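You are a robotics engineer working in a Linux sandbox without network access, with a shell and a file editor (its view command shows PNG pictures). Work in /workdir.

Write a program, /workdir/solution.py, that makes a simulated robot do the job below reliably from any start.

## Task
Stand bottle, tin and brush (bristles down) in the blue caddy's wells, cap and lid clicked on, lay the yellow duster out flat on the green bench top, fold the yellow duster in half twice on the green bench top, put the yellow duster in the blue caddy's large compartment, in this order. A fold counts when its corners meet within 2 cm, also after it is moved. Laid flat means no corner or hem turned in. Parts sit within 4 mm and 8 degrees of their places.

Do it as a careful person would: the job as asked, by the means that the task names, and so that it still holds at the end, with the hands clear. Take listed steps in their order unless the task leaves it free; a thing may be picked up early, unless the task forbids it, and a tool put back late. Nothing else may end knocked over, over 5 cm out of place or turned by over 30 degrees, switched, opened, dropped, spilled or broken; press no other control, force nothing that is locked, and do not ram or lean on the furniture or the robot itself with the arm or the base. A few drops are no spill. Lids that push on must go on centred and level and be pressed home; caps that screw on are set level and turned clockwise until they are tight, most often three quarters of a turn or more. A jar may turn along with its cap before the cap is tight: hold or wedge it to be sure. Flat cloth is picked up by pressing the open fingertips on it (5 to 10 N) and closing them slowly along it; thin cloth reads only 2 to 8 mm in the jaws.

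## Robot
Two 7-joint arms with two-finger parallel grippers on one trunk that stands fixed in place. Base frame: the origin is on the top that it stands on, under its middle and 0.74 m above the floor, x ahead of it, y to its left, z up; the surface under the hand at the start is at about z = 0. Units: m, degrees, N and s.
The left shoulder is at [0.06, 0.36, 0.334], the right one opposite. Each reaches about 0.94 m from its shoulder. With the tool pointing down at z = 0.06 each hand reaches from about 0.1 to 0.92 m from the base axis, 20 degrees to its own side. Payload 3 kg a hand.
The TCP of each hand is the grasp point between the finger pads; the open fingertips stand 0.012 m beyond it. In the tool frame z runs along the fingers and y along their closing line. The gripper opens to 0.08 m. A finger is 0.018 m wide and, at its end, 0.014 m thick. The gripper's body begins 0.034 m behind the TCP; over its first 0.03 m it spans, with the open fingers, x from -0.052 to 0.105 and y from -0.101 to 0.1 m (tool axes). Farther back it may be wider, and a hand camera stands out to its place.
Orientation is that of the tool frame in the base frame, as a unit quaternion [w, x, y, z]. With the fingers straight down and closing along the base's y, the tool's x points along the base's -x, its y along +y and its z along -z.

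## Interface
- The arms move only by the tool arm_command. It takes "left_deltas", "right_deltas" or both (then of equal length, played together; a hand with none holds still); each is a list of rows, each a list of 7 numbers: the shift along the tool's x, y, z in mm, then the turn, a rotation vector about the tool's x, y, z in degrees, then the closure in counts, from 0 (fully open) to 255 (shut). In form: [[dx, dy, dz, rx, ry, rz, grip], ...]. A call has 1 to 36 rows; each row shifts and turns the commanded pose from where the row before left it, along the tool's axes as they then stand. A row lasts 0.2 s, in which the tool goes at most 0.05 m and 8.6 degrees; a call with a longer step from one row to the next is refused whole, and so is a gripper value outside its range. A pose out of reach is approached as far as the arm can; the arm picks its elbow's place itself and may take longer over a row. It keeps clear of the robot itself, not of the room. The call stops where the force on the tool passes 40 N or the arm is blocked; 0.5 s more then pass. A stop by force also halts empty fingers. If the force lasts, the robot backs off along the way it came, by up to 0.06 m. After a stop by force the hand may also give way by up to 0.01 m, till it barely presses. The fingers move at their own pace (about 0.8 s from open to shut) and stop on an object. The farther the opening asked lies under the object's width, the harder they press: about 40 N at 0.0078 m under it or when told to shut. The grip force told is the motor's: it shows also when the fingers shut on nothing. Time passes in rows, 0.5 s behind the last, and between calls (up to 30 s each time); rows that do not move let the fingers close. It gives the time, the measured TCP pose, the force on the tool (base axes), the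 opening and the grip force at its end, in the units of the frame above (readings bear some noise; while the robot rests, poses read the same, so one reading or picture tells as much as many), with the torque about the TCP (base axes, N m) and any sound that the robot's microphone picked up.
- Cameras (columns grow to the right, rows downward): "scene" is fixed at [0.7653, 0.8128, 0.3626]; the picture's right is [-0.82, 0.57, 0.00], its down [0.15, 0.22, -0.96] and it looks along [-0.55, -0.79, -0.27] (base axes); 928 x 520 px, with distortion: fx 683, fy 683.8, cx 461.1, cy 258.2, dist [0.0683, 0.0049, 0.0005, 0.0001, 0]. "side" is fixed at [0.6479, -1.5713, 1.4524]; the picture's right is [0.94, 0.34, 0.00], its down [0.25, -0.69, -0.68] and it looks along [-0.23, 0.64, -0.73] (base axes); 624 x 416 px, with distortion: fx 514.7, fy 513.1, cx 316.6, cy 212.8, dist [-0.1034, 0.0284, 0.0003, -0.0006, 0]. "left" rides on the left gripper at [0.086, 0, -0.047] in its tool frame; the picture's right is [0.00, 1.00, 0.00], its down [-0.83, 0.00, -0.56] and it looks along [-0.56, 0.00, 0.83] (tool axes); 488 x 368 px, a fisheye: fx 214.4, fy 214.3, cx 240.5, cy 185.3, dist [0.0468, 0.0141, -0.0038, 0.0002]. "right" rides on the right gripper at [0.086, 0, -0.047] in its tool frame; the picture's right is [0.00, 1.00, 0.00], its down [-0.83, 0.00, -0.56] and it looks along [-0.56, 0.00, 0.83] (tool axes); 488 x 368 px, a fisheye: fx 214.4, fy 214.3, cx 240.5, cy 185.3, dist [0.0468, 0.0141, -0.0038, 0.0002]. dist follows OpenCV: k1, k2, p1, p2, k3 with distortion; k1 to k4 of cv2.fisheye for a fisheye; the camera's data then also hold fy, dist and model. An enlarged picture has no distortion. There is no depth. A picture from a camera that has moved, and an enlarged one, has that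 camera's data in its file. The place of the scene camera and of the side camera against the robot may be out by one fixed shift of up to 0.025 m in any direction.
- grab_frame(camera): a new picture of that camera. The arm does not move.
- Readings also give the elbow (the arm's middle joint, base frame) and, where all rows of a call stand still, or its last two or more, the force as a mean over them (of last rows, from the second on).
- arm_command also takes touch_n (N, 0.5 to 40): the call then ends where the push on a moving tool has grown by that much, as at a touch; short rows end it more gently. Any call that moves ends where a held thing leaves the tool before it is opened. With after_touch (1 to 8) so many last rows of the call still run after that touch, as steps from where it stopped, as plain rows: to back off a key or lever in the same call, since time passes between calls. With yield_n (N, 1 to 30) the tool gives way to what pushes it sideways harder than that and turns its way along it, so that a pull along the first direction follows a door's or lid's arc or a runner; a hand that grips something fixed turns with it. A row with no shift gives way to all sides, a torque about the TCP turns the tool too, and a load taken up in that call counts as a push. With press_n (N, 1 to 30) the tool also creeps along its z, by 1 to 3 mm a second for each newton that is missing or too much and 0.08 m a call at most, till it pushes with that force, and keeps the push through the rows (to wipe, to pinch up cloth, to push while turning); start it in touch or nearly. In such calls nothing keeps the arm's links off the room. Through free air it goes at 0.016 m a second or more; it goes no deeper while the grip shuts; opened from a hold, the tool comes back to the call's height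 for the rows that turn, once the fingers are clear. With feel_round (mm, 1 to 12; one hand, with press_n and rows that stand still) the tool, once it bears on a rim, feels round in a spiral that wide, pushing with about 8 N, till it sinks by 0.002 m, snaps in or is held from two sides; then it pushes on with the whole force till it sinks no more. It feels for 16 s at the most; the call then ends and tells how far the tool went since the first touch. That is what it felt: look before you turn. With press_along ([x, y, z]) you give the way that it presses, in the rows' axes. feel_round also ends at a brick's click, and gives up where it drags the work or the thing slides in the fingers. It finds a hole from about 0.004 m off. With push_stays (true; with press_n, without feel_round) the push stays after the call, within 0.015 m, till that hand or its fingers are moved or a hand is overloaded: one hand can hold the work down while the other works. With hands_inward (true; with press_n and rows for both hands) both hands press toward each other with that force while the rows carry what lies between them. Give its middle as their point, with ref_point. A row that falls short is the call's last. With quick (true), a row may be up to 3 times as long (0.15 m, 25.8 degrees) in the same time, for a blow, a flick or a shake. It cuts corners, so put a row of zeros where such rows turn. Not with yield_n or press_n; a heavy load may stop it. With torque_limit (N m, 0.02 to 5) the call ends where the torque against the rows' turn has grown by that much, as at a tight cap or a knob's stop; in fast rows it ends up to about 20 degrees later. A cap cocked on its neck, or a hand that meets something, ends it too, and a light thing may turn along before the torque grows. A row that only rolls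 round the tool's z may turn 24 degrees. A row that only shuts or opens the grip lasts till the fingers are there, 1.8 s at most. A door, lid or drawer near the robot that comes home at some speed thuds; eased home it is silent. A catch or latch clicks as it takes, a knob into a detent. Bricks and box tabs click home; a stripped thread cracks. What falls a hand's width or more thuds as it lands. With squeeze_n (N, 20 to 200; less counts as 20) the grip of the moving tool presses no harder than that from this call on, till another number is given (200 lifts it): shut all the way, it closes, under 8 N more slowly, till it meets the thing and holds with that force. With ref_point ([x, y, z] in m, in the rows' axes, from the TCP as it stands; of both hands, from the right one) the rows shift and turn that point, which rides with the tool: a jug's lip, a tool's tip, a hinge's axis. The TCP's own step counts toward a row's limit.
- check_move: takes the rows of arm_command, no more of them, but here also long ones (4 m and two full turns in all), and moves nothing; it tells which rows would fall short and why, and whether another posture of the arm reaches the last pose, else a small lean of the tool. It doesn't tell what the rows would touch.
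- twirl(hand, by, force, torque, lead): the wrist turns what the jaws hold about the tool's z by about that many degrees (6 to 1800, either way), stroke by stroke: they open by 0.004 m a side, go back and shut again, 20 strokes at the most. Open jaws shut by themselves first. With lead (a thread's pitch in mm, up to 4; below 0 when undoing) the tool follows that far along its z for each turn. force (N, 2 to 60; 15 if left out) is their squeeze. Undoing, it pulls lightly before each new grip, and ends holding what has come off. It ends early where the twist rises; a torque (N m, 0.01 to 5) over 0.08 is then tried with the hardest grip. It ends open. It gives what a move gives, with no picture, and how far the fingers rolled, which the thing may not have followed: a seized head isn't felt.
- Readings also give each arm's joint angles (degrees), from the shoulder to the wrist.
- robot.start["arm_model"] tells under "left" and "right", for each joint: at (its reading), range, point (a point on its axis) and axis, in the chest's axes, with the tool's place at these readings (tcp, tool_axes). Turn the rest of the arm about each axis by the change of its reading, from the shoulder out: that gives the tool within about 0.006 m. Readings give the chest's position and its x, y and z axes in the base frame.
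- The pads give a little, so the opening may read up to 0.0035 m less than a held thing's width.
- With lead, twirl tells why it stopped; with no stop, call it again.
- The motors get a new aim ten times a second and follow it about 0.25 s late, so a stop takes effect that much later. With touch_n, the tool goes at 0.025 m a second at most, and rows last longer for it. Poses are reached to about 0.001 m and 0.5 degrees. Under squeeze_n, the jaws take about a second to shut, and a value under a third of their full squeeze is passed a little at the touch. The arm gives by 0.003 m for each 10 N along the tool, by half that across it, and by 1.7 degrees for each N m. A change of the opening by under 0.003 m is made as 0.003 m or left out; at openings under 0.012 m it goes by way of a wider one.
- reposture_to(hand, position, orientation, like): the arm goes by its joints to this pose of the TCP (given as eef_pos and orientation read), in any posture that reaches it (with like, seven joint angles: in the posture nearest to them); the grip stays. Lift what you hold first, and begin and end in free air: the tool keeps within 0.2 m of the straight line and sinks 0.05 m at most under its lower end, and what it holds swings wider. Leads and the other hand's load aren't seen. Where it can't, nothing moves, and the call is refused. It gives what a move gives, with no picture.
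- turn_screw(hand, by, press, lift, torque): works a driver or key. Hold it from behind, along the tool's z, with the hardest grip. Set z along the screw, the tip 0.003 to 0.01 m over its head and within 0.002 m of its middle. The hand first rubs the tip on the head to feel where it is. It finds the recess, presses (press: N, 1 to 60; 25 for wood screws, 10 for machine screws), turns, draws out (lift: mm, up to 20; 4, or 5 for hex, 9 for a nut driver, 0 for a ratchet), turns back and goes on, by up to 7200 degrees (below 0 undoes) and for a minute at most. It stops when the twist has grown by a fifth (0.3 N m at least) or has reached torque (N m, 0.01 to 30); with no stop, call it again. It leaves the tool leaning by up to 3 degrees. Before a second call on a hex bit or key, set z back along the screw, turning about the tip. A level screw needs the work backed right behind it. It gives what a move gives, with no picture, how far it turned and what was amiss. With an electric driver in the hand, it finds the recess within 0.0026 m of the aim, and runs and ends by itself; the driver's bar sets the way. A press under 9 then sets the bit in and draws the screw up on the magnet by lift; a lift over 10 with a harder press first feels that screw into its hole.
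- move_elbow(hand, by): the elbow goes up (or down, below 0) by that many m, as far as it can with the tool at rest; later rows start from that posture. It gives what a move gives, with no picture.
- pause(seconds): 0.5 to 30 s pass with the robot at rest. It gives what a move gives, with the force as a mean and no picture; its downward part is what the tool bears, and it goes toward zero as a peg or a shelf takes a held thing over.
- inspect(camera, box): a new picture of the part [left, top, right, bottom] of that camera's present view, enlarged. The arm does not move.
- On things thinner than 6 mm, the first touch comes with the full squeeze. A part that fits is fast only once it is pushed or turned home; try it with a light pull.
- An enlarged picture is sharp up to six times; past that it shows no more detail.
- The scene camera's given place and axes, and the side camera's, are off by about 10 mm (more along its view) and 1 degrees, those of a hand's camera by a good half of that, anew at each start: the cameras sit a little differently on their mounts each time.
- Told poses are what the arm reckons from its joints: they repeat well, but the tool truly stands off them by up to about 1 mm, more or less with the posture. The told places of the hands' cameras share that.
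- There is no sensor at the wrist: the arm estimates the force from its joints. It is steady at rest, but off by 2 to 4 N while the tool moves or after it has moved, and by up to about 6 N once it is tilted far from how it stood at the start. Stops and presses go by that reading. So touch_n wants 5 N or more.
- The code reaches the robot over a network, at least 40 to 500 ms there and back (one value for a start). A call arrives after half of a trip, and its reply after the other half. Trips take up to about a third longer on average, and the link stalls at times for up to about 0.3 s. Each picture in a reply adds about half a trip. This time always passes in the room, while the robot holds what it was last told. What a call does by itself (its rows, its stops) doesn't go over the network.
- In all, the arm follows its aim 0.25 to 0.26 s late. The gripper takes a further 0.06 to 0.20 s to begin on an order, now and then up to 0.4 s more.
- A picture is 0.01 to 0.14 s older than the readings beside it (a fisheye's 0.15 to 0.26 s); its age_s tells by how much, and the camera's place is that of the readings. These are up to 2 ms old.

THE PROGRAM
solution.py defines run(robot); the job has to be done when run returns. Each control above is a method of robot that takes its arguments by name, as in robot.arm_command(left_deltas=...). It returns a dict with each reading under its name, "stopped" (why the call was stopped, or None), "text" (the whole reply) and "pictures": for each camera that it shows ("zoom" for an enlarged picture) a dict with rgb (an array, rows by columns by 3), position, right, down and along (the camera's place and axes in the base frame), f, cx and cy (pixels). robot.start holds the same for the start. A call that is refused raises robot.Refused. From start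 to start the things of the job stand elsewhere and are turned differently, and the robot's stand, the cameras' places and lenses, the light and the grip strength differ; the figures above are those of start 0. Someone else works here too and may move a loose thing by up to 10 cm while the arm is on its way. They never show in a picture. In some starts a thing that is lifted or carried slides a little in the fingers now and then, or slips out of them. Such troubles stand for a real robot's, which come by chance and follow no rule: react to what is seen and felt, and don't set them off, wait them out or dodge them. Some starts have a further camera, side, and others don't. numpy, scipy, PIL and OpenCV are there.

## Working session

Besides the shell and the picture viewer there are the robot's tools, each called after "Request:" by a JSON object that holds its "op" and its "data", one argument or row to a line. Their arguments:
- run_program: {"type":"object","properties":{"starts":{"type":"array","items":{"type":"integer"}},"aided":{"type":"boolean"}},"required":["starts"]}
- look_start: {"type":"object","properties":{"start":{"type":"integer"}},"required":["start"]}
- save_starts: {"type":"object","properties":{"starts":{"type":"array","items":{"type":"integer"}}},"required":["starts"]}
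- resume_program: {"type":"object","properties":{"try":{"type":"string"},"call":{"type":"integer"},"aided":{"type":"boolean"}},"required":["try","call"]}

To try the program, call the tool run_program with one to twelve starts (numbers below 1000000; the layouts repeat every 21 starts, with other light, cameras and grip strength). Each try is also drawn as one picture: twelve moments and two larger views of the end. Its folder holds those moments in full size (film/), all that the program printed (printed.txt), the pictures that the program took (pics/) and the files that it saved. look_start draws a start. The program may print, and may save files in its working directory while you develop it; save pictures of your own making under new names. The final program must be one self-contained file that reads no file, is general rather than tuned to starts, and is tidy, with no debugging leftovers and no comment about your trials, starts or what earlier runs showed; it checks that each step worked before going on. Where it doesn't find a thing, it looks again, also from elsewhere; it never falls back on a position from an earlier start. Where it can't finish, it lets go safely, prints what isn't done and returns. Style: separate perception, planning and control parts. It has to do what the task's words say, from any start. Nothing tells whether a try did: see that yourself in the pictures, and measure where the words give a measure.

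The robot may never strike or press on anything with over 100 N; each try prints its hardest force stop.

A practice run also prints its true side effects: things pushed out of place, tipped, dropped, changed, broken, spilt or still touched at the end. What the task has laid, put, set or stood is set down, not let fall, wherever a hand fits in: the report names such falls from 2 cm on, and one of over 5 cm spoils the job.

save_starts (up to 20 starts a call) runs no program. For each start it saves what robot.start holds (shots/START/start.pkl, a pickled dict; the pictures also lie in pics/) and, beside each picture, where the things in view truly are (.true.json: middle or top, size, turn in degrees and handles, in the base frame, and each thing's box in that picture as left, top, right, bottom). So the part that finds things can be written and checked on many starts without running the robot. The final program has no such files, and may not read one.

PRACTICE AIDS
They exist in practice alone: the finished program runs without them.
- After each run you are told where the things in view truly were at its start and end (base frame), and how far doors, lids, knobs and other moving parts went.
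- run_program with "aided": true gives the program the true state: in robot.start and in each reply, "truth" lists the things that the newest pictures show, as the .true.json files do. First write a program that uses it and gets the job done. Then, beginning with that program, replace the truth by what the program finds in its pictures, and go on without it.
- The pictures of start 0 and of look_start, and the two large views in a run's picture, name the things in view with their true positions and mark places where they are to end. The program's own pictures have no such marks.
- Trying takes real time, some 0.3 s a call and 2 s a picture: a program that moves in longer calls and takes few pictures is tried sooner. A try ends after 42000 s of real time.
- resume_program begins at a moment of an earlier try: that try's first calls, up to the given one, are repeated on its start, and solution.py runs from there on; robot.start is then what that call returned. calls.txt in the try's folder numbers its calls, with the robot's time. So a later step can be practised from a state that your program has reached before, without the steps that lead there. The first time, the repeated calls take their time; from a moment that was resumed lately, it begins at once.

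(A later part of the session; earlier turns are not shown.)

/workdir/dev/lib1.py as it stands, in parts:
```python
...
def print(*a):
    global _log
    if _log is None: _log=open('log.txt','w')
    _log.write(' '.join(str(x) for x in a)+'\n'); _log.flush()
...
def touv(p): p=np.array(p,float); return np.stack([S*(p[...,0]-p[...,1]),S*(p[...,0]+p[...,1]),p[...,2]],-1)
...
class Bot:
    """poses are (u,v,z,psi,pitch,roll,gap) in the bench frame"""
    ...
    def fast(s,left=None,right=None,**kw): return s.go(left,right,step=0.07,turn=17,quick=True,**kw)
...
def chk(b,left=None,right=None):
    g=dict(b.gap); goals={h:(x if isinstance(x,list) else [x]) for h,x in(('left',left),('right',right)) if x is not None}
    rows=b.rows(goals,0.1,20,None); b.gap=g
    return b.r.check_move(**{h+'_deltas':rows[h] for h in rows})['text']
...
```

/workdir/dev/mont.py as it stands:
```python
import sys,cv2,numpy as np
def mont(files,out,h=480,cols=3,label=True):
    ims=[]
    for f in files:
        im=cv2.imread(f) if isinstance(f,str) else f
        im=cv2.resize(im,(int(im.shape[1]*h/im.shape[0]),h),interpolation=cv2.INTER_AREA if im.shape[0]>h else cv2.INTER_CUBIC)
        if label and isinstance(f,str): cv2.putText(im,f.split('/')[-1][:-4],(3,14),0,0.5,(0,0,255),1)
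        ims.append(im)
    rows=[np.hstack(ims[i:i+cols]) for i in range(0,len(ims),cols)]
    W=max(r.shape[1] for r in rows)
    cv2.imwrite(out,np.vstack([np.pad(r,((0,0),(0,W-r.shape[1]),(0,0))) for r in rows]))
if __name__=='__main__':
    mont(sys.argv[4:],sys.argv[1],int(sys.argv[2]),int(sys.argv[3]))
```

View /workdir/my/a.jpg

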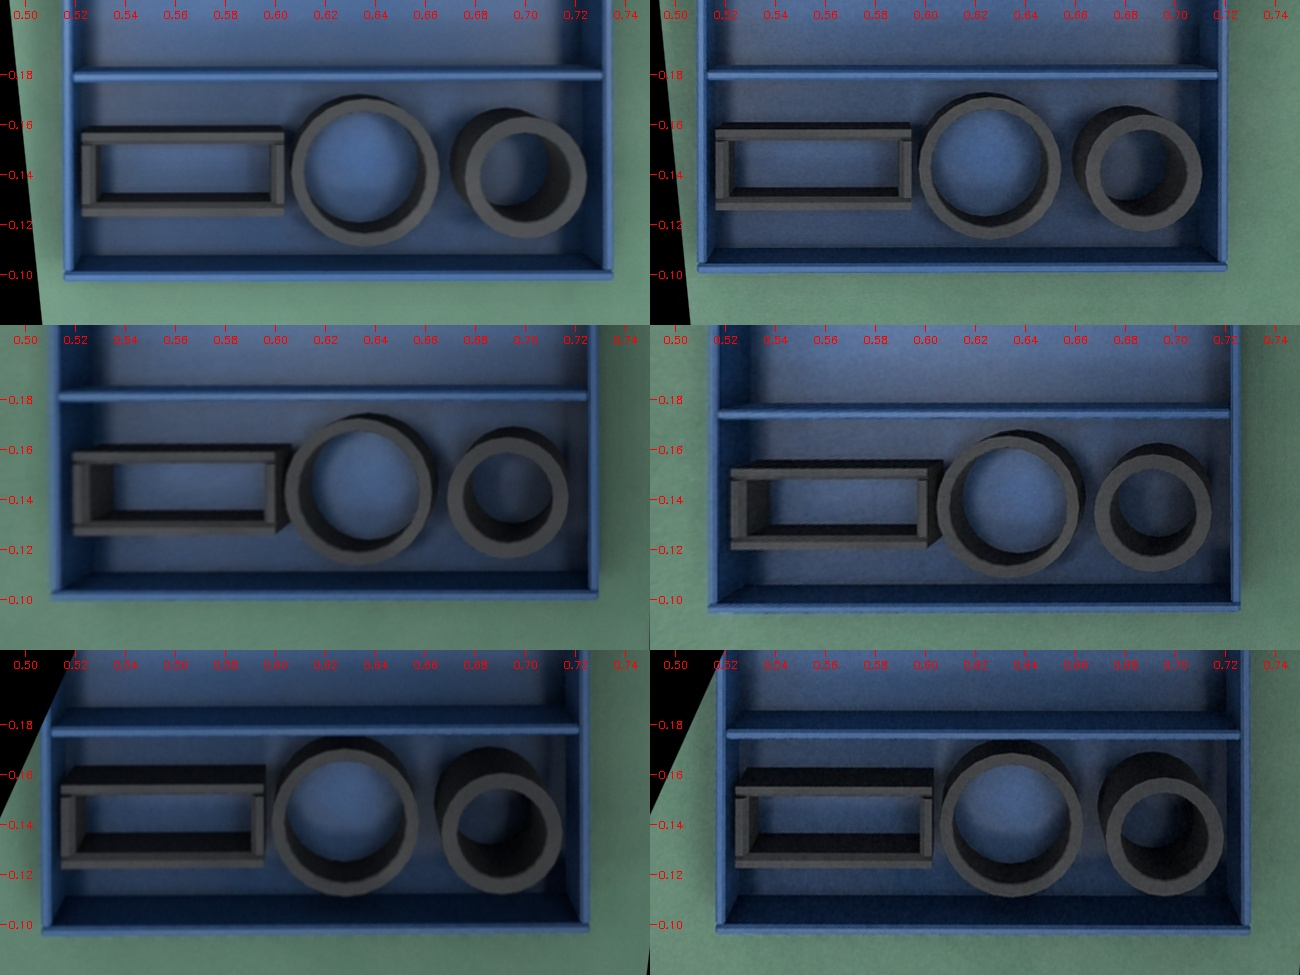

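View /workdir/my/b.jpg

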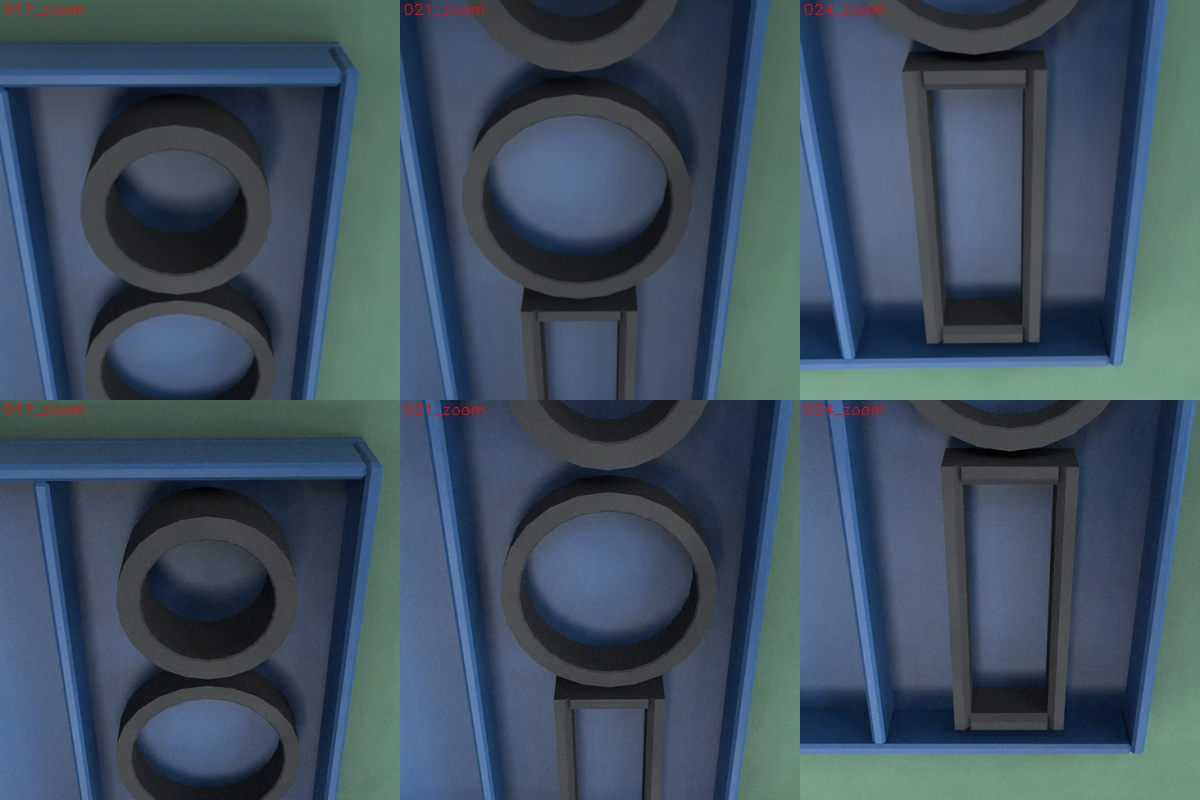

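```bash
cd /workdir && cat > dev/a2.py <<'E'
import pickle,json,glob,numpy as np
S=np.sqrt(.5)
for k in range(21):
    T={}
    for f in glob.glob(f'shots/{k}/pics/*.true.json'):
        for t in json.load(open(f))['things']: T[t['name']]=t
    s=''
    for n in ('spray bottle','teal cap','polish tin','red lid','grille brush','blue caddy'):
        if n in T:
            x,y,z=T[n]['centre']; s+=' (%.3f,%.3f,%.3f)'%(S*(x-y),S*(x+y),z)
        else: s+=' none'
    st=pickle.load(open(f'shots/{k}/start.pkl','rb'))
    print(k,s,T['grille brush']['yaw'],T['blue caddy']['yaw'],np.round(st['chest position'],3))
E
python3 dev/a2.py; python3 dev/mont.py my/b.jpg 400 3 runs/023_start0/pics/0{31,35,38,41,45,48}_zoom.png runs/023_start4/pics/0{31,35,38}_zoom.png; ls runs/023_start0/film
```

```text
0  (-0.084,0.142,0.051) (-0.013,0.151,0.020) (-0.047,0.227,0.025) (-0.047,0.307,0.014) (-0.046,0.373,0.025) (0.620,0.240,0.013) 134.0 135.0 [-0.    -0.     0.334]
1  (-0.087,0.110,0.051) (-0.016,0.119,0.020) (-0.050,0.194,0.025) (-0.048,0.274,0.014) (-0.047,0.340,0.025) (0.620,0.240,0.013) 134.0 135.0 [-0.     0.     0.334]
2  (-0.099,0.146,0.051) (-0.028,0.148,0.020) (-0.054,0.226,0.025) (-0.045,0.305,0.014) (-0.037,0.371,0.025) (0.620,0.240,0.013) 128.0 135.0 [-0.    -0.     0.334]
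3  (-0.097,0.118,0.051) (-0.025,0.123,0.020) (-0.056,0.200,0.025) (-0.051,0.280,0.014) (-0.046,0.346,0.025) (0.620,0.240,0.013) 131.0 135.0 [-0.    -0.     0.334]
4  (-0.110,0.145,0.051) (-0.038,0.153,0.020) (-0.071,0.228,0.025) (-0.069,0.309,0.014) (-0.065,0.375,0.025) (0.620,0.240,0.013) 133.0 135.0 [-0.     0.     0.334]
5  (-0.100,0.138,0.051) (-0.028,0.141,0.020) (-0.057,0.219,0.025) (-0.049,0.298,0.014) (-0.044,0.365,0.025) (0.620,0.240,0.013) 130.0 135.0 [-0.     0.     0.334]
6  (-0.095,0.136,0.051) (-0.025,0.148,0.020) (-0.062,0.223,0.025) (-0.062,0.303,0.014) (-0.063,0.368,0.025) (0.620,0.240,0.013) 136.0 135.0 [ 0.    -0.     0.334]
7  (-0.093,0.116,0.051) (-0.023,0.127,0.020) (-0.059,0.201,0.025) (-0.060,0.281,0.014) (-0.060,0.347,0.025) (0.620,0.240,0.013) 136.0 135.0 [ 0.    -0.     0.334]
8  (-0.070,0.141,0.051) (0.001,0.149,0.020) (-0.033,0.225,0.025) (-0.031,0.305,0.014) (-0.030,0.371,0.025) (0.620,0.240,0.013) 134.0 135.0 [0.    0.    0.334]
9  (-0.088,0.112,0.051) (-0.018,0.127,0.020) (-0.058,0.199,0.025) (-0.063,0.279,0.014) (-0.068,0.345,0.025) (0.620,0.240,0.013) 139.0 135.0 [ 0.    -0.     0.334]
10  (-0.090,0.118,0.051) (-0.018,0.129,0.020) (-0.055,0.204,0.025) (-0.055,0.283,0.014) (-0.055,0.349,0.025) (0.620,0.240,0.013) 135.0 135.0 [ 0.    -0.     0.334]
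11  (-0.106,0.113,0.051) (-0.035,0.117,0.020) (-0.065,0.195,0.025) (-0.058,0.274,0.014) (-0.052,0.341,0.025) (0.620,0.240,0.013) 130.0 135.0 [0.    0.    0.334]
12  (-0.072,0.140,0.051) (-0.001,0.150,0.020) (-0.037,0.224,0.025) (-0.037,0.305,0.014) (-0.038,0.371,0.025) (0.620,0.240,0.013) 135.0 135.0 [-0.     0.     0.334]
13  (-0.095,0.136,0.051) (-0.025,0.146,0.020) (-0.061,0.221,0.025) (-0.062,0.301,0.014) (-0.062,0.367,0.025) (0.620,0.240,0.013) 135.0 135.0 [-0.    -0.     0.334]
14  (-0.103,0.118,0.051) (-0.032,0.124,0.020) (-0.064,0.201,0.025) (-0.059,0.281,0.014) (-0.054,0.347,0.025) (0.620,0.240,0.013) 132.0 135.0 [0.    0.    0.334]
15  (-0.089,0.141,0.051) (-0.017,0.147,0.020) (-0.048,0.223,0.025) (-0.043,0.303,0.014) (-0.039,0.370,0.025) (0.620,0.240,0.013) 131.0 135.0 [ 0.    -0.     0.334]
16  (-0.107,0.148,0.051) (-0.036,0.149,0.020) (-0.062,0.228,0.025) (-0.050,0.308,0.014) (-0.040,0.373,0.025) (0.620,0.240,0.013) 127.0 135.0 [0.    0.    0.334]
17  (-0.076,0.133,0.051) (-0.006,0.143,0.020) (-0.042,0.218,0.025) (-0.043,0.298,0.014) (-0.044,0.363,0.025) (0.620,0.240,0.013) 136.0 135.0 [-0.    -0.     0.334]
18  (-0.095,0.141,0.051) (-0.025,0.153,0.020) (-0.063,0.227,0.025) (-0.065,0.307,0.014) (-0.066,0.373,0.025) (0.620,0.240,0.013) 137.0 135.0 [-0.    -0.     0.334]
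19  (-0.104,0.141,0.051) (-0.032,0.144,0.020) (-0.059,0.222,0.025) (-0.052,0.302,0.014) (-0.045,0.367,0.025) (0.620,0.240,0.013) 129.0 135.0 [0.    0.    0.334]
20  (-0.112,0.148,0.051) (-0.040,0.152,0.020) (-0.070,0.230,0.025) (-0.063,0.309,0.014) (-0.057,0.375,0.025) (0.620,0.240,0.013) 130.0 135.0 [ 0.    -0.     0.334]
00_0s.png
01_6s.png
02_6s.png
03_12s.png
04_18s.png
05_18s.png
06_23s.png
07_23s.png
08_30s.png
09_35s.png
10_35s.png
11_39s.png[ WARN:0@0.096] global loadsave.cpp:275 findDecoder imread_('runs/023_start4/pics/035_zoom.png'): can't open/read file: check file path/integrity
Traceback (most recent call last):
  File "/workdir/dev/mont.py", line 13, in <module>
    mont(sys.argv[4:],sys.argv[1],int(sys.argv[2]),int(sys.argv[3]))
    ~~~~^^^^^^^^^^^^^^^^^^^^^^^^^^^^^^^^^^^^^^^^^^^^^^^^^^^^^^^^^^^^
  File "/workdir/dev/mont.py", line 6, in mont
    im=cv2.resize(im,(int(im.shape[1]*h/im.shape[0]),h),interpolation=cv2.INTER_AREA if im.shape[0]>h else cv2.INTER_CUBIC)
                          ^^^^^^^^
AttributeError: 'NoneType' object has no attribute 'shape'
```

View /workdir/my/b.jpg

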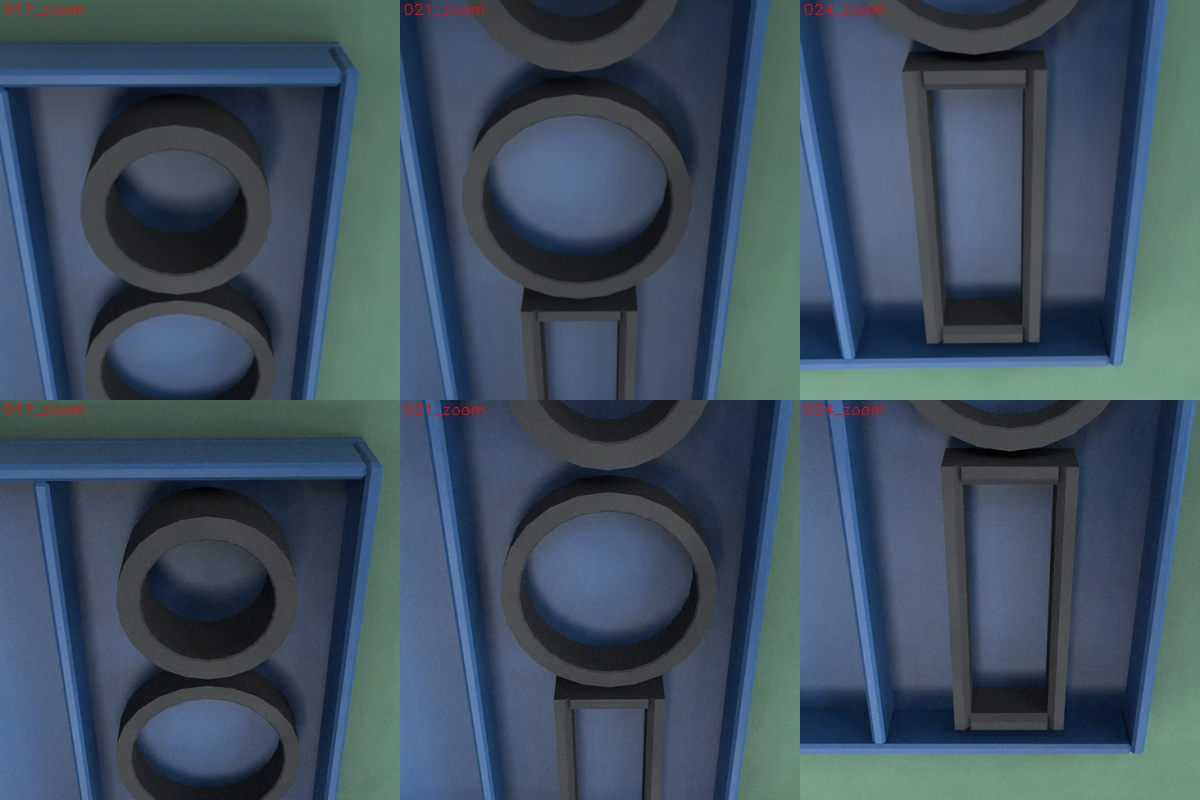

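View /workdir/runs/023_start0/film.png

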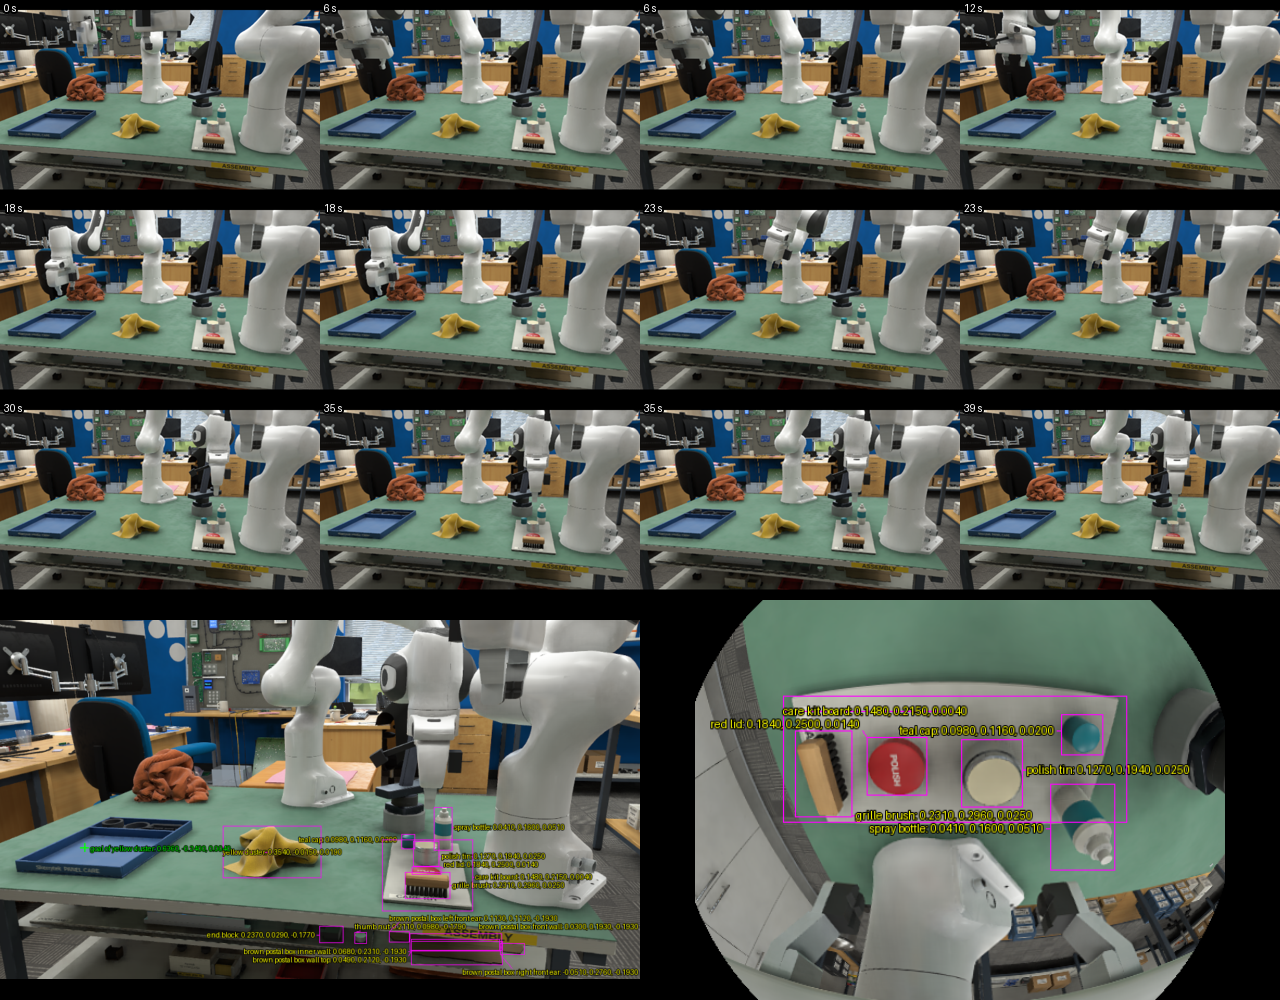

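```bash
cd /workdir && ls runs/023_start4/pics | grep png | tr '\n' ' '; python3 dev/mont.py my/b.jpg 440 3 runs/023_start0/pics/0{31,35,38,41,45,48}_zoom.png; python3 - <<'E'
import cv2
a=cv2.imread('/workdir/runs/023_start0/film/11_39s.png'); print(a.shape)
b=cv2.imread('/workdir/runs/023_start0/film/04_18s.png')
import numpy as np
cv2.imwrite('/workdir/my/a.jpg',cv2.resize(np.vstack([a,b]),None,fx=1.3,fy=1.3))
E
```

```text
000_left.png 000_right.png 000_scene.png 000_side.png 002_right.png 003_zoom.png 006_right.png 007_zoom.png 009_right.png 010_zoom.png 013_right.png 014_zoom.png 016_right.png 017_zoom.png 020_right.png 021_zoom.png 023_right.png 024_zoom.png 026_right.png 027_zoom.png 030_right.png 031_zoom.png 033_right.png 034_zoom.png 037_right.png 038_zoom.png 040_right.png 041_zoom.png 043_right.png 044_zoom.png 046_right.png 047_zoom.png (400, 640, 3)
```

View /workdir/my/b.jpg

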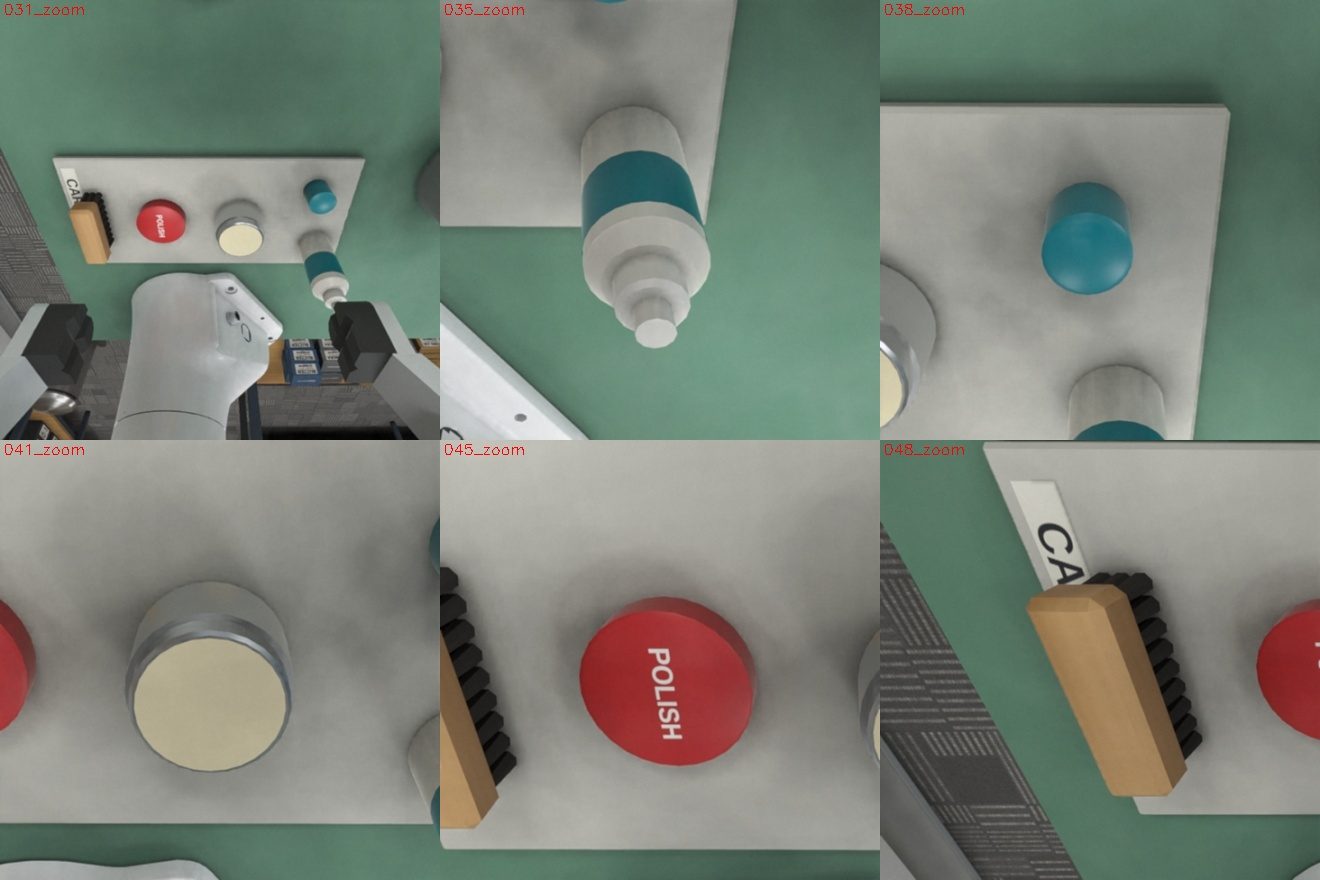

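View /workdir/my/a.jpg

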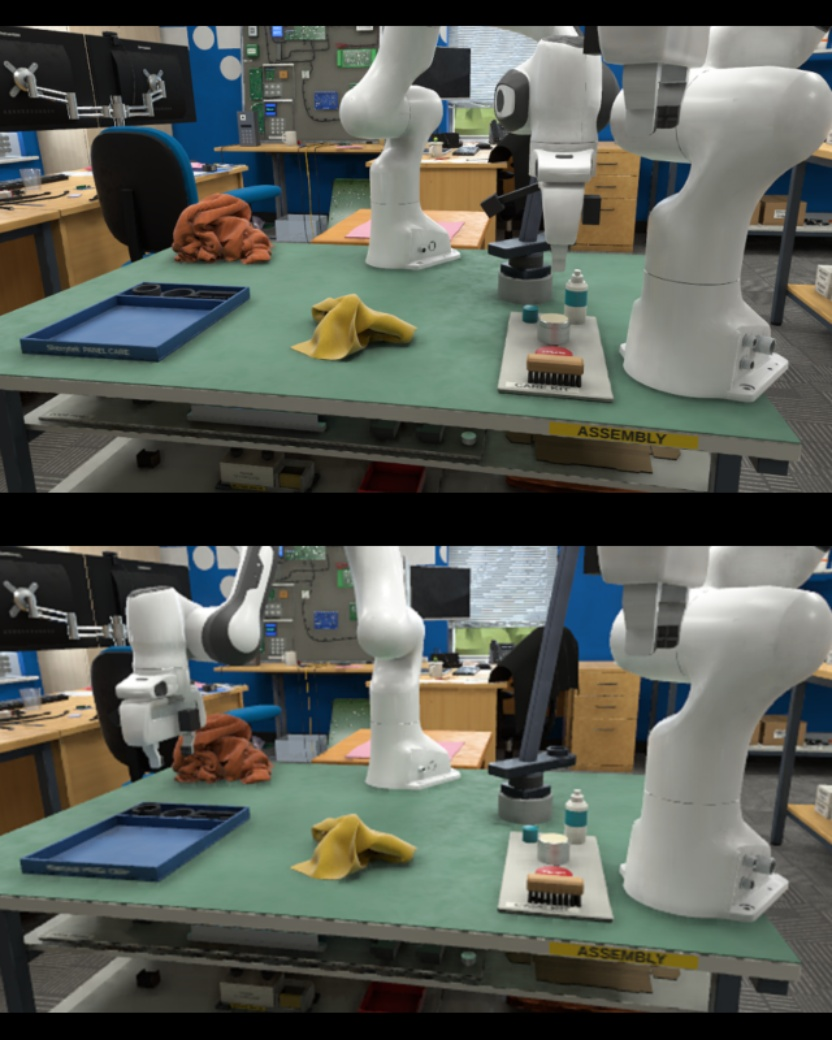

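```bash
cd /workdir && python3 - <<'E'
import pickle,numpy as np,pprint
st=pickle.load(open('shots/0/start.pkl','rb'))
print([k for k in st])
pprint.pprint(st['arm_model'],width=200)
for k in range(12):
    st=pickle.load(open(f'shots/{k}/start.pkl','rb'))
    print(k,st['left_eef_pos'],st['left_joint angles'],st['right_eef_pos'],st['right_joint angles'],st['arm_model']['left']['joints'][0] if 'joints' in st['arm_model']['left'] else '')
E
```

```text
['stopped', 'text', 't', 'left_eef_pos', 'left_orientation', 'left_contact_force', 'left_wrist_torque', 'left_finger_gap', 'left_grasp_force', 'left_joint angles', 'left_elbow', 'right_eef_pos', 'right_orientation', 'right_contact_force', 'right_wrist_torque', 'right_finger_gap', 'right_grasp_force', 'right_joint angles', 'right_elbow', 'chest position', 'chest axes', 'pictures', 'arm_model']
{'left': {'at': [4.39, -28.52, 4.72, 144.99, 2.51, 63.49, 7.35],
          'axis': [[0.0, 0.0, -1.0], [0.0765, 0.9971, 0.0], [0.4761, -0.0365, -0.8787], [0.1483, 0.9882, 0.0393], [-0.8872, 0.1154, 0.4466], [0.129, 0.9916, 0.0], [0.0003, -0.0001, 1.0]],
          'point': [[0.06, 0.36, 0.0], [0.06, 0.36, 0.0], [-0.0904, 0.3715, 0.2777], [-0.0189, 0.3592, 0.3169], [0.3578, 0.3066, 0.2192], [0.3578, 0.3066, 0.2192], [0.4451, 0.2953, 0.1122]],
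          'range': [[-164.0, 164.0], [-99.0, 99.0], [-164.0, 164.0], [6.0, 174.0], [-164.0, 164.0], [-33.0, 179.0], [-209.0, 119.0]],
          'slides': [False, False, False, False, False, False, False],
          'tcp': [0.445, 0.2953, 0.0122],
          'tool_axes': [[-1.0, 0.0011, 0.0003], [0.0011, 1.0, 0.0001], [-0.0003, 0.0001, -1.0]]},
 'right': {'at': [-23.3, -6.3, 52.03, 126.34, 5.8, 57.66, 25.39],
           'axis': [[0.0, 0.0, 1.0], [0.3955, 0.9185, 0.0], [-0.1008, 0.0434, 0.994], [-0.4764, 0.875, -0.0865], [0.7633, 0.3627, -0.5346], [-0.4299, 0.9029, -0.0012], [0.001, -0.0008, -1.0]],
           'point': [[0.06, -0.36, 0.0], [0.06, -0.36, 0.0], [0.0281, -0.3463, 0.3141], [0.1002, -0.3065, 0.3197], [0.4293, -0.1407, 0.1838], [0.4293, -0.1407, 0.1838], [0.5089, -0.103, 0.0768]],
           'range': [[-164.0, 164.0], [-99.0, 99.0], [-164.0, 164.0], [6.0, 174.0], [-164.0, 164.0], [-33.0, 179.0], [-209.0, 119.0]],
           'slides': [False, False, False, False, False, False, False],
           'tcp': [0.509, -0.1031, -0.0232],
           'tool_axes': [[-1.0, -0.0011, -0.001], [-0.0011, 1.0, -0.0008], [0.001, -0.0008, -1.0]]}}
0 [0.4451, 0.2953, 0.346] [4.4, -28.5, 4.7, 145.0, 2.5, 63.5, 7.3] [0.509, -0.1031, 0.3107] [-23.3, -6.3, 52.0, 126.3, 5.8, 57.7, 25.4] 
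1 [0.4951, 0.2615, 0.2493] [-2.0, -11.1, 14.8, 144.1, 3.8, 46.7, 9.9] [0.5493, -0.1826, 0.2922] [14.5, -2.1, 5.4, 127.2, 0.3, 54.9, 19.7] 
2 [0.6214, 0.3052, 0.3012] [4.7, 4.5, 0.9, 117.6, -0.1, 57.9, 5.7] [0.6264, -0.1416, 0.3324] [16.2, 10.2, 5.2, 105.4, -1.0, 64.4, 21.7] 
3 [0.5766, 0.3098, 0.2942] [4.0, -2.4, 1.6, 127.3, 0.1, 55.1, 5.5] [0.6492, -0.2609, 0.3294] [5.1, 8.6, 4.6, 107.9, -0.8, 63.4, 10.0] 
4 [0.5132, 0.2406, 0.2974] [9.2, -11.1, 5.4, 136.5, 1.3, 54.6, 13.8] [0.6398, -0.1352, 0.2975] [18.0, 14.4, 3.4, 104.9, -0.9, 60.8, 22.0] 
5 [0.5319, 0.2768, 0.2864] [4.1, -8.5, 5.8, 135.5, 1.1, 53.0, 9.2] [0.4979, -0.1319, 0.2578] [22.3, -3.7, 5.2, 134.7, 0.5, 48.9, 27.2] 
6 [0.481, 0.3137, 0.2904] [4.5, -18.5, 1.7, 145.1, 0.7, 53.4, 5.8] [0.5021, -0.1873, 0.2806] [-4.2, -9.7, 25.1, 136.7, 5.2, 52.2, 17.4] 
7 [0.571, 0.3798, 0.2526] [-1.6, -0.4, -0.7, 131.7, 0.0, 48.7, -2.2] [0.6441, -0.2019, 0.2633] [11.2, 13.6, 4.1, 111.2, -1.1, 55.1, 15.9] 
8 [0.5164, 0.2155, 0.2527] [-2.8, -6.0, 20.3, 137.9, 2.8, 47.8, 15.4] [0.5333, -0.22, 0.2581] [10.2, -3.8, 6.2, 134.8, 0.6, 49.0, 16.1] 
9 [0.4884, 0.2553, 0.2784] [8.0, -14.4, 5.7, 143.0, 1.8, 51.4, 12.4] [0.6046, -0.159, 0.3047] [15.9, 7.0, 4.5, 113.8, -0.6, 59.2, 20.7] 
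10 [0.526, 0.2913, 0.3096] [7.0, -11.5, 1.3, 135.1, 0.3, 56.4, 8.2] [0.5644, -0.1319, 0.3228] [20.0, 1.5, 4.4, 118.1, -0.1, 60.5, 24.5] 
11 [0.5504, 0.273, 0.3295] [4.9, -8.2, 5.0, 128.4, 0.8, 59.8, 9.4] [0.5709, -0.1738, 0.2481] [15.5, 5.1, 4.6, 125.4, -0.5, 49.5, 20.4] 
```

View /workdir/start0/pics/000_side.png

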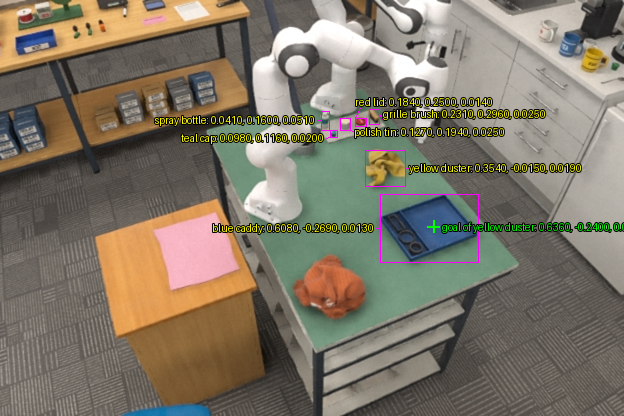

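```bash
cd /workdir && cat >> dev/lib1.py <<'E'
def fk(robot_start,h,q):
    m=robot_start['arm_model'][h]; R=np.eye(3); t=np.zeros(3)
    for a,p,d in zip(m['axis'],m['point'],np.array(q)-m['at']):
        Ri=Rot.from_rotvec(np.array(a)/np.linalg.norm(a)*d,degrees=True).as_matrix(); p=np.array(p)
        t=t+R@(p-Ri@p); R=R@Ri
    C=np.array(robot_start['chest axes']).T
    return np.array(robot_start['chest position'])+C@(R@m['tcp']+t), C@R@np.array(m['tool_axes']).T
def quat(R):
    x,y,z,w=Rot.from_matrix(R).as_quat(); return [w,x,y,z]
E
cat > dev/a3.py <<'E'
exec(open('dev/lib1.py').read()); import builtins; print=builtins.print
st=pickle.load(open('shots/0/start.pkl','rb'))
for q in ([45,-30,-80,130,-30,60,-45],[45,-40,-70,135,-45,70,-45],[45,-20,-85,130,-20,60,-45],[45,-30,-60,140,-28,62,-45]):
    p,R=fk(st,'left',q); print(q,touv(p),touv(R.T))
E
python3 dev/a3.py
```

```text
[45, -30, -80, 130, -30, 60, -45] [-0.1596  0.7932  0.2803] [[-0.9539 -0.2953 -0.0544]
 [-0.2934  0.9552 -0.0402]
 [ 0.0638 -0.0223 -0.9977]]
[45, -40, -70, 135, -45, 70, -45] [-0.1246  0.7489  0.2928] [[-0.9967  0.0063  0.0806]
 [ 0.0073  0.9999  0.0124]
 [-0.0805  0.013  -0.9967]]
[45, -20, -85, 130, -20, 60, -45] [-0.1883  0.7847  0.257 ] [[-0.8892 -0.457   0.0214]
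 [-0.4562  0.8822 -0.1169]
 [ 0.0345 -0.1137 -0.9929]]
[45, -30, -60, 140, -28, 62, -45] [-0.0152  0.6846  0.2868] [[-0.9977  0.068   0.005 ]
 [ 0.0677  0.9965 -0.0491]
 [-0.0084 -0.0486 -0.9988]]
```

```bash
cd /workdir && cat dev/lib1.py > solution.py; cat >> solution.py <<'E'
import re
def short(t):
    m=re.findall(r'row (\d+): ([^;]*); short by ([\d.]+) m and ([\d.]+)',t)
    if not m: return 'ok' if 'short' not in t else t[:150]
    return '%s:%s:%s'%(m[0][0],m[0][1].replace('the arm would meet ','')[-9:],m[-1][2])
def run(robot):
    b=Bot(robot)
    q=[45,-40,-70,135,-45,70,-45] if b.k==0 else [45,-20,-85,130,-20,60,-45]
    p,R=fk(robot.start,'left',q)
    b.last=robot.reposture_to(hand='left',position=[float(x) for x in p],orientation=[float(x) for x in quat(R)],like=q); b.st()
    b.fast(right=dict(p=[0.12,0.27,0.16],psi=170,pitch=0),hold=2); b.st()
    print(chk(b,right=[dict(p=[-0.11,0.148,0.15],psi=180),dict(z=0.06)]))
    for name,u,v,z,zh in (('bot',-.112,.148,.066,.125),('bot',-.106,.113,.066,.125),('bot',-.07,.14,.066,.125),('bot',-.087,.11,.066,.125),('tin',-.071,.228,.043,.10),('lid',-.069,.309,.023,.08),('brush',-.068,.345,.04,.1),('brush',-.066,.375,.04,.1),('cap',-.04,.152,.026,.08),('cap',-.016,.119,.026,.08)):
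        for pitch in (-15,0,15):
            out=[]
            for psi in (120,150,180,210):
                out.append(short(chk(b,right=[dict(p=[u+0.07,max(v,0.2),zh],psi=psi,pitch=pitch),dict(u=u,v=v),dict(z=z)])))
            print(name,u,v,pitch,out)
    b.st()
    robot.grab_frame(camera='scene')
E
```

```text
(no output)
```

Request:
{"op": "run_program", "data": {
  "starts": [0,4],
  "aided": true
}}

```text
start 0: the program ran to its end; ended at 38 s after 124 calls; force stops 0; side effects: none; picture: runs/024_start0/film.png
truly, at the start (base frame, m): spray bottle middle [0.041, 0.16, 0.051], turned 134.0 degrees; polish tin middle [0.127, 0.194, 0.025], turned 134.0 degrees; grille brush middle [0.231, 0.296, 0.025], turned 134.0 degrees; teal cap middle [0.098, 0.116, 0.02], turned 134.0 degrees; red lid middle [0.184, 0.25, 0.014], turned 134.0 degrees; yellow duster middle [0.354, -0.015, 0.019], its own corners [[0.332, -0.123, 0.001], [0.287, -0.022, 0.001], [0.302, -0.011, 0.013], [0.46, -0.025, 0.001]], 25% lying open; green bench top top [0.248, -0.177, 0.0], turned 135.0 degrees; blue caddy's large compartment top [0.636, -0.24, 0.004], turned 135.0 degrees; blue caddy middle [0.608, -0.269, 0.013], turned 135.0 degrees
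truly, at the end (base frame, m): spray bottle middle [0.041, 0.16, 0.051], turned 134.0 degrees; polish tin middle [0.127, 0.194, 0.025], turned 134.0 degrees; grille brush middle [0.231, 0.296, 0.025], turned 134.0 degrees; teal cap middle [0.098, 0.116, 0.02], turned 134.0 degrees; red lid middle [0.184, 0.25, 0.014], turned 134.0 degrees; yellow duster middle [0.354, -0.015, 0.019], its own corners [[0.332, -0.123, 0.001], [0.287, -0.022, 0.001], [0.302, -0.011, 0.013], [0.46, -0.025, 0.001]], 25% lying open; green bench top top [0.248, -0.177, 0.0], turned 135.0 degrees; blue caddy's large compartment top [0.636, -0.24, 0.004], turned 135.0 degrees; care kit board middle [0.148, 0.215, 0.004], turned 134.0 degrees; thumb nut middle [0.211, 0.098, -0.179], turned 135.0 degrees; end block middle [0.237, 0.029, -0.177], turned 135.0 degrees; end block middle [0.292, -0.026, -0.177], turned 135.0 degrees; brown postal box left front ear middle [0.113, 0.112, -0.193], turned to -0.0 degrees (shut 90.0, open 0.0); brown postal box inner wall middle [0.068, 0.231, -0.193], turned to 0.0 degrees (shut 90.0, open 0.0); brown postal box wall top middle [0.049, 0.212, -0.193], turned to -0.0 degrees (shut 90.0, open 0.0); brown postal box front wall middle [0.03, 0.193, -0.193], turned to -0.0 degrees (shut 90.0, open 0.0)
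truly, parts that move: brown postal box left front ear turns from 90 (shut) to 0 (open) degrees: -0 at the start, -0 to -0 on the way, -0 at the end; brown postal box inner wall turns from 90 (shut) to 0 (open) degrees: 0 at the start, 0 to 0 on the way, 0 at the end; brown postal box wall top turns from 90 (shut) to 0 (open) degrees: -0 at the start, -0 to -0 on the way, -0 at the end; brown postal box front wall turns from 90 (shut) to 0 (open) degrees: -0 at the start, -0 to -0 on the way, -0 at the end

start 4: the program ran to its end; ended at 30 s after 124 calls; force stops 0; side effects: none; picture: runs/024_start4/film.png
truly, at the start (base frame, m): spray bottle middle [0.025, 0.18, 0.051], turned 133.0 degrees; polish tin middle [0.111, 0.212, 0.025], turned 133.0 degrees; grille brush middle [0.219, 0.311, 0.025], turned 133.0 degrees; teal cap middle [0.081, 0.135, 0.02], turned 133.0 degrees; red lid middle [0.17, 0.267, 0.014], turned 133.0 degrees; yellow duster middle [0.354, -0.015, 0.019], its own corners [[0.332, -0.123, 0.001], [0.287, -0.022, 0.001], [0.302, -0.011, 0.013], [0.46, -0.025, 0.001]], 25% lying open; green bench top top [0.248, -0.177, 0.0], turned 135.0 degrees; blue caddy's large compartment top [0.636, -0.24, 0.004], turned 135.0 degrees; blue caddy middle [0.608, -0.269, 0.013], turned 135.0 degrees
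truly, at the end (base frame, m): spray bottle middle [0.025, 0.18, 0.051], turned 133.0 degrees; polish tin middle [0.111, 0.212, 0.025], turned 133.0 degrees; grille brush middle [0.219, 0.311, 0.025], turned 133.0 degrees; teal cap middle [0.081, 0.135, 0.02], turned 133.0 degrees; red lid middle [0.17, 0.267, 0.014], turned 133.0 degrees; yellow duster middle [0.354, -0.015, 0.019], its own corners [[0.332, -0.123, 0.001], [0.287, -0.022, 0.001], [0.302, -0.011, 0.013], [0.46, -0.025, 0.001]], 25% lying open; green bench top top [0.248, -0.177, 0.0], turned 135.0 degrees; blue caddy's large compartment top [0.636, -0.24, 0.004], turned 135.0 degrees; care kit board middle [0.133, 0.233, 0.004], turned 133.0 degrees
```

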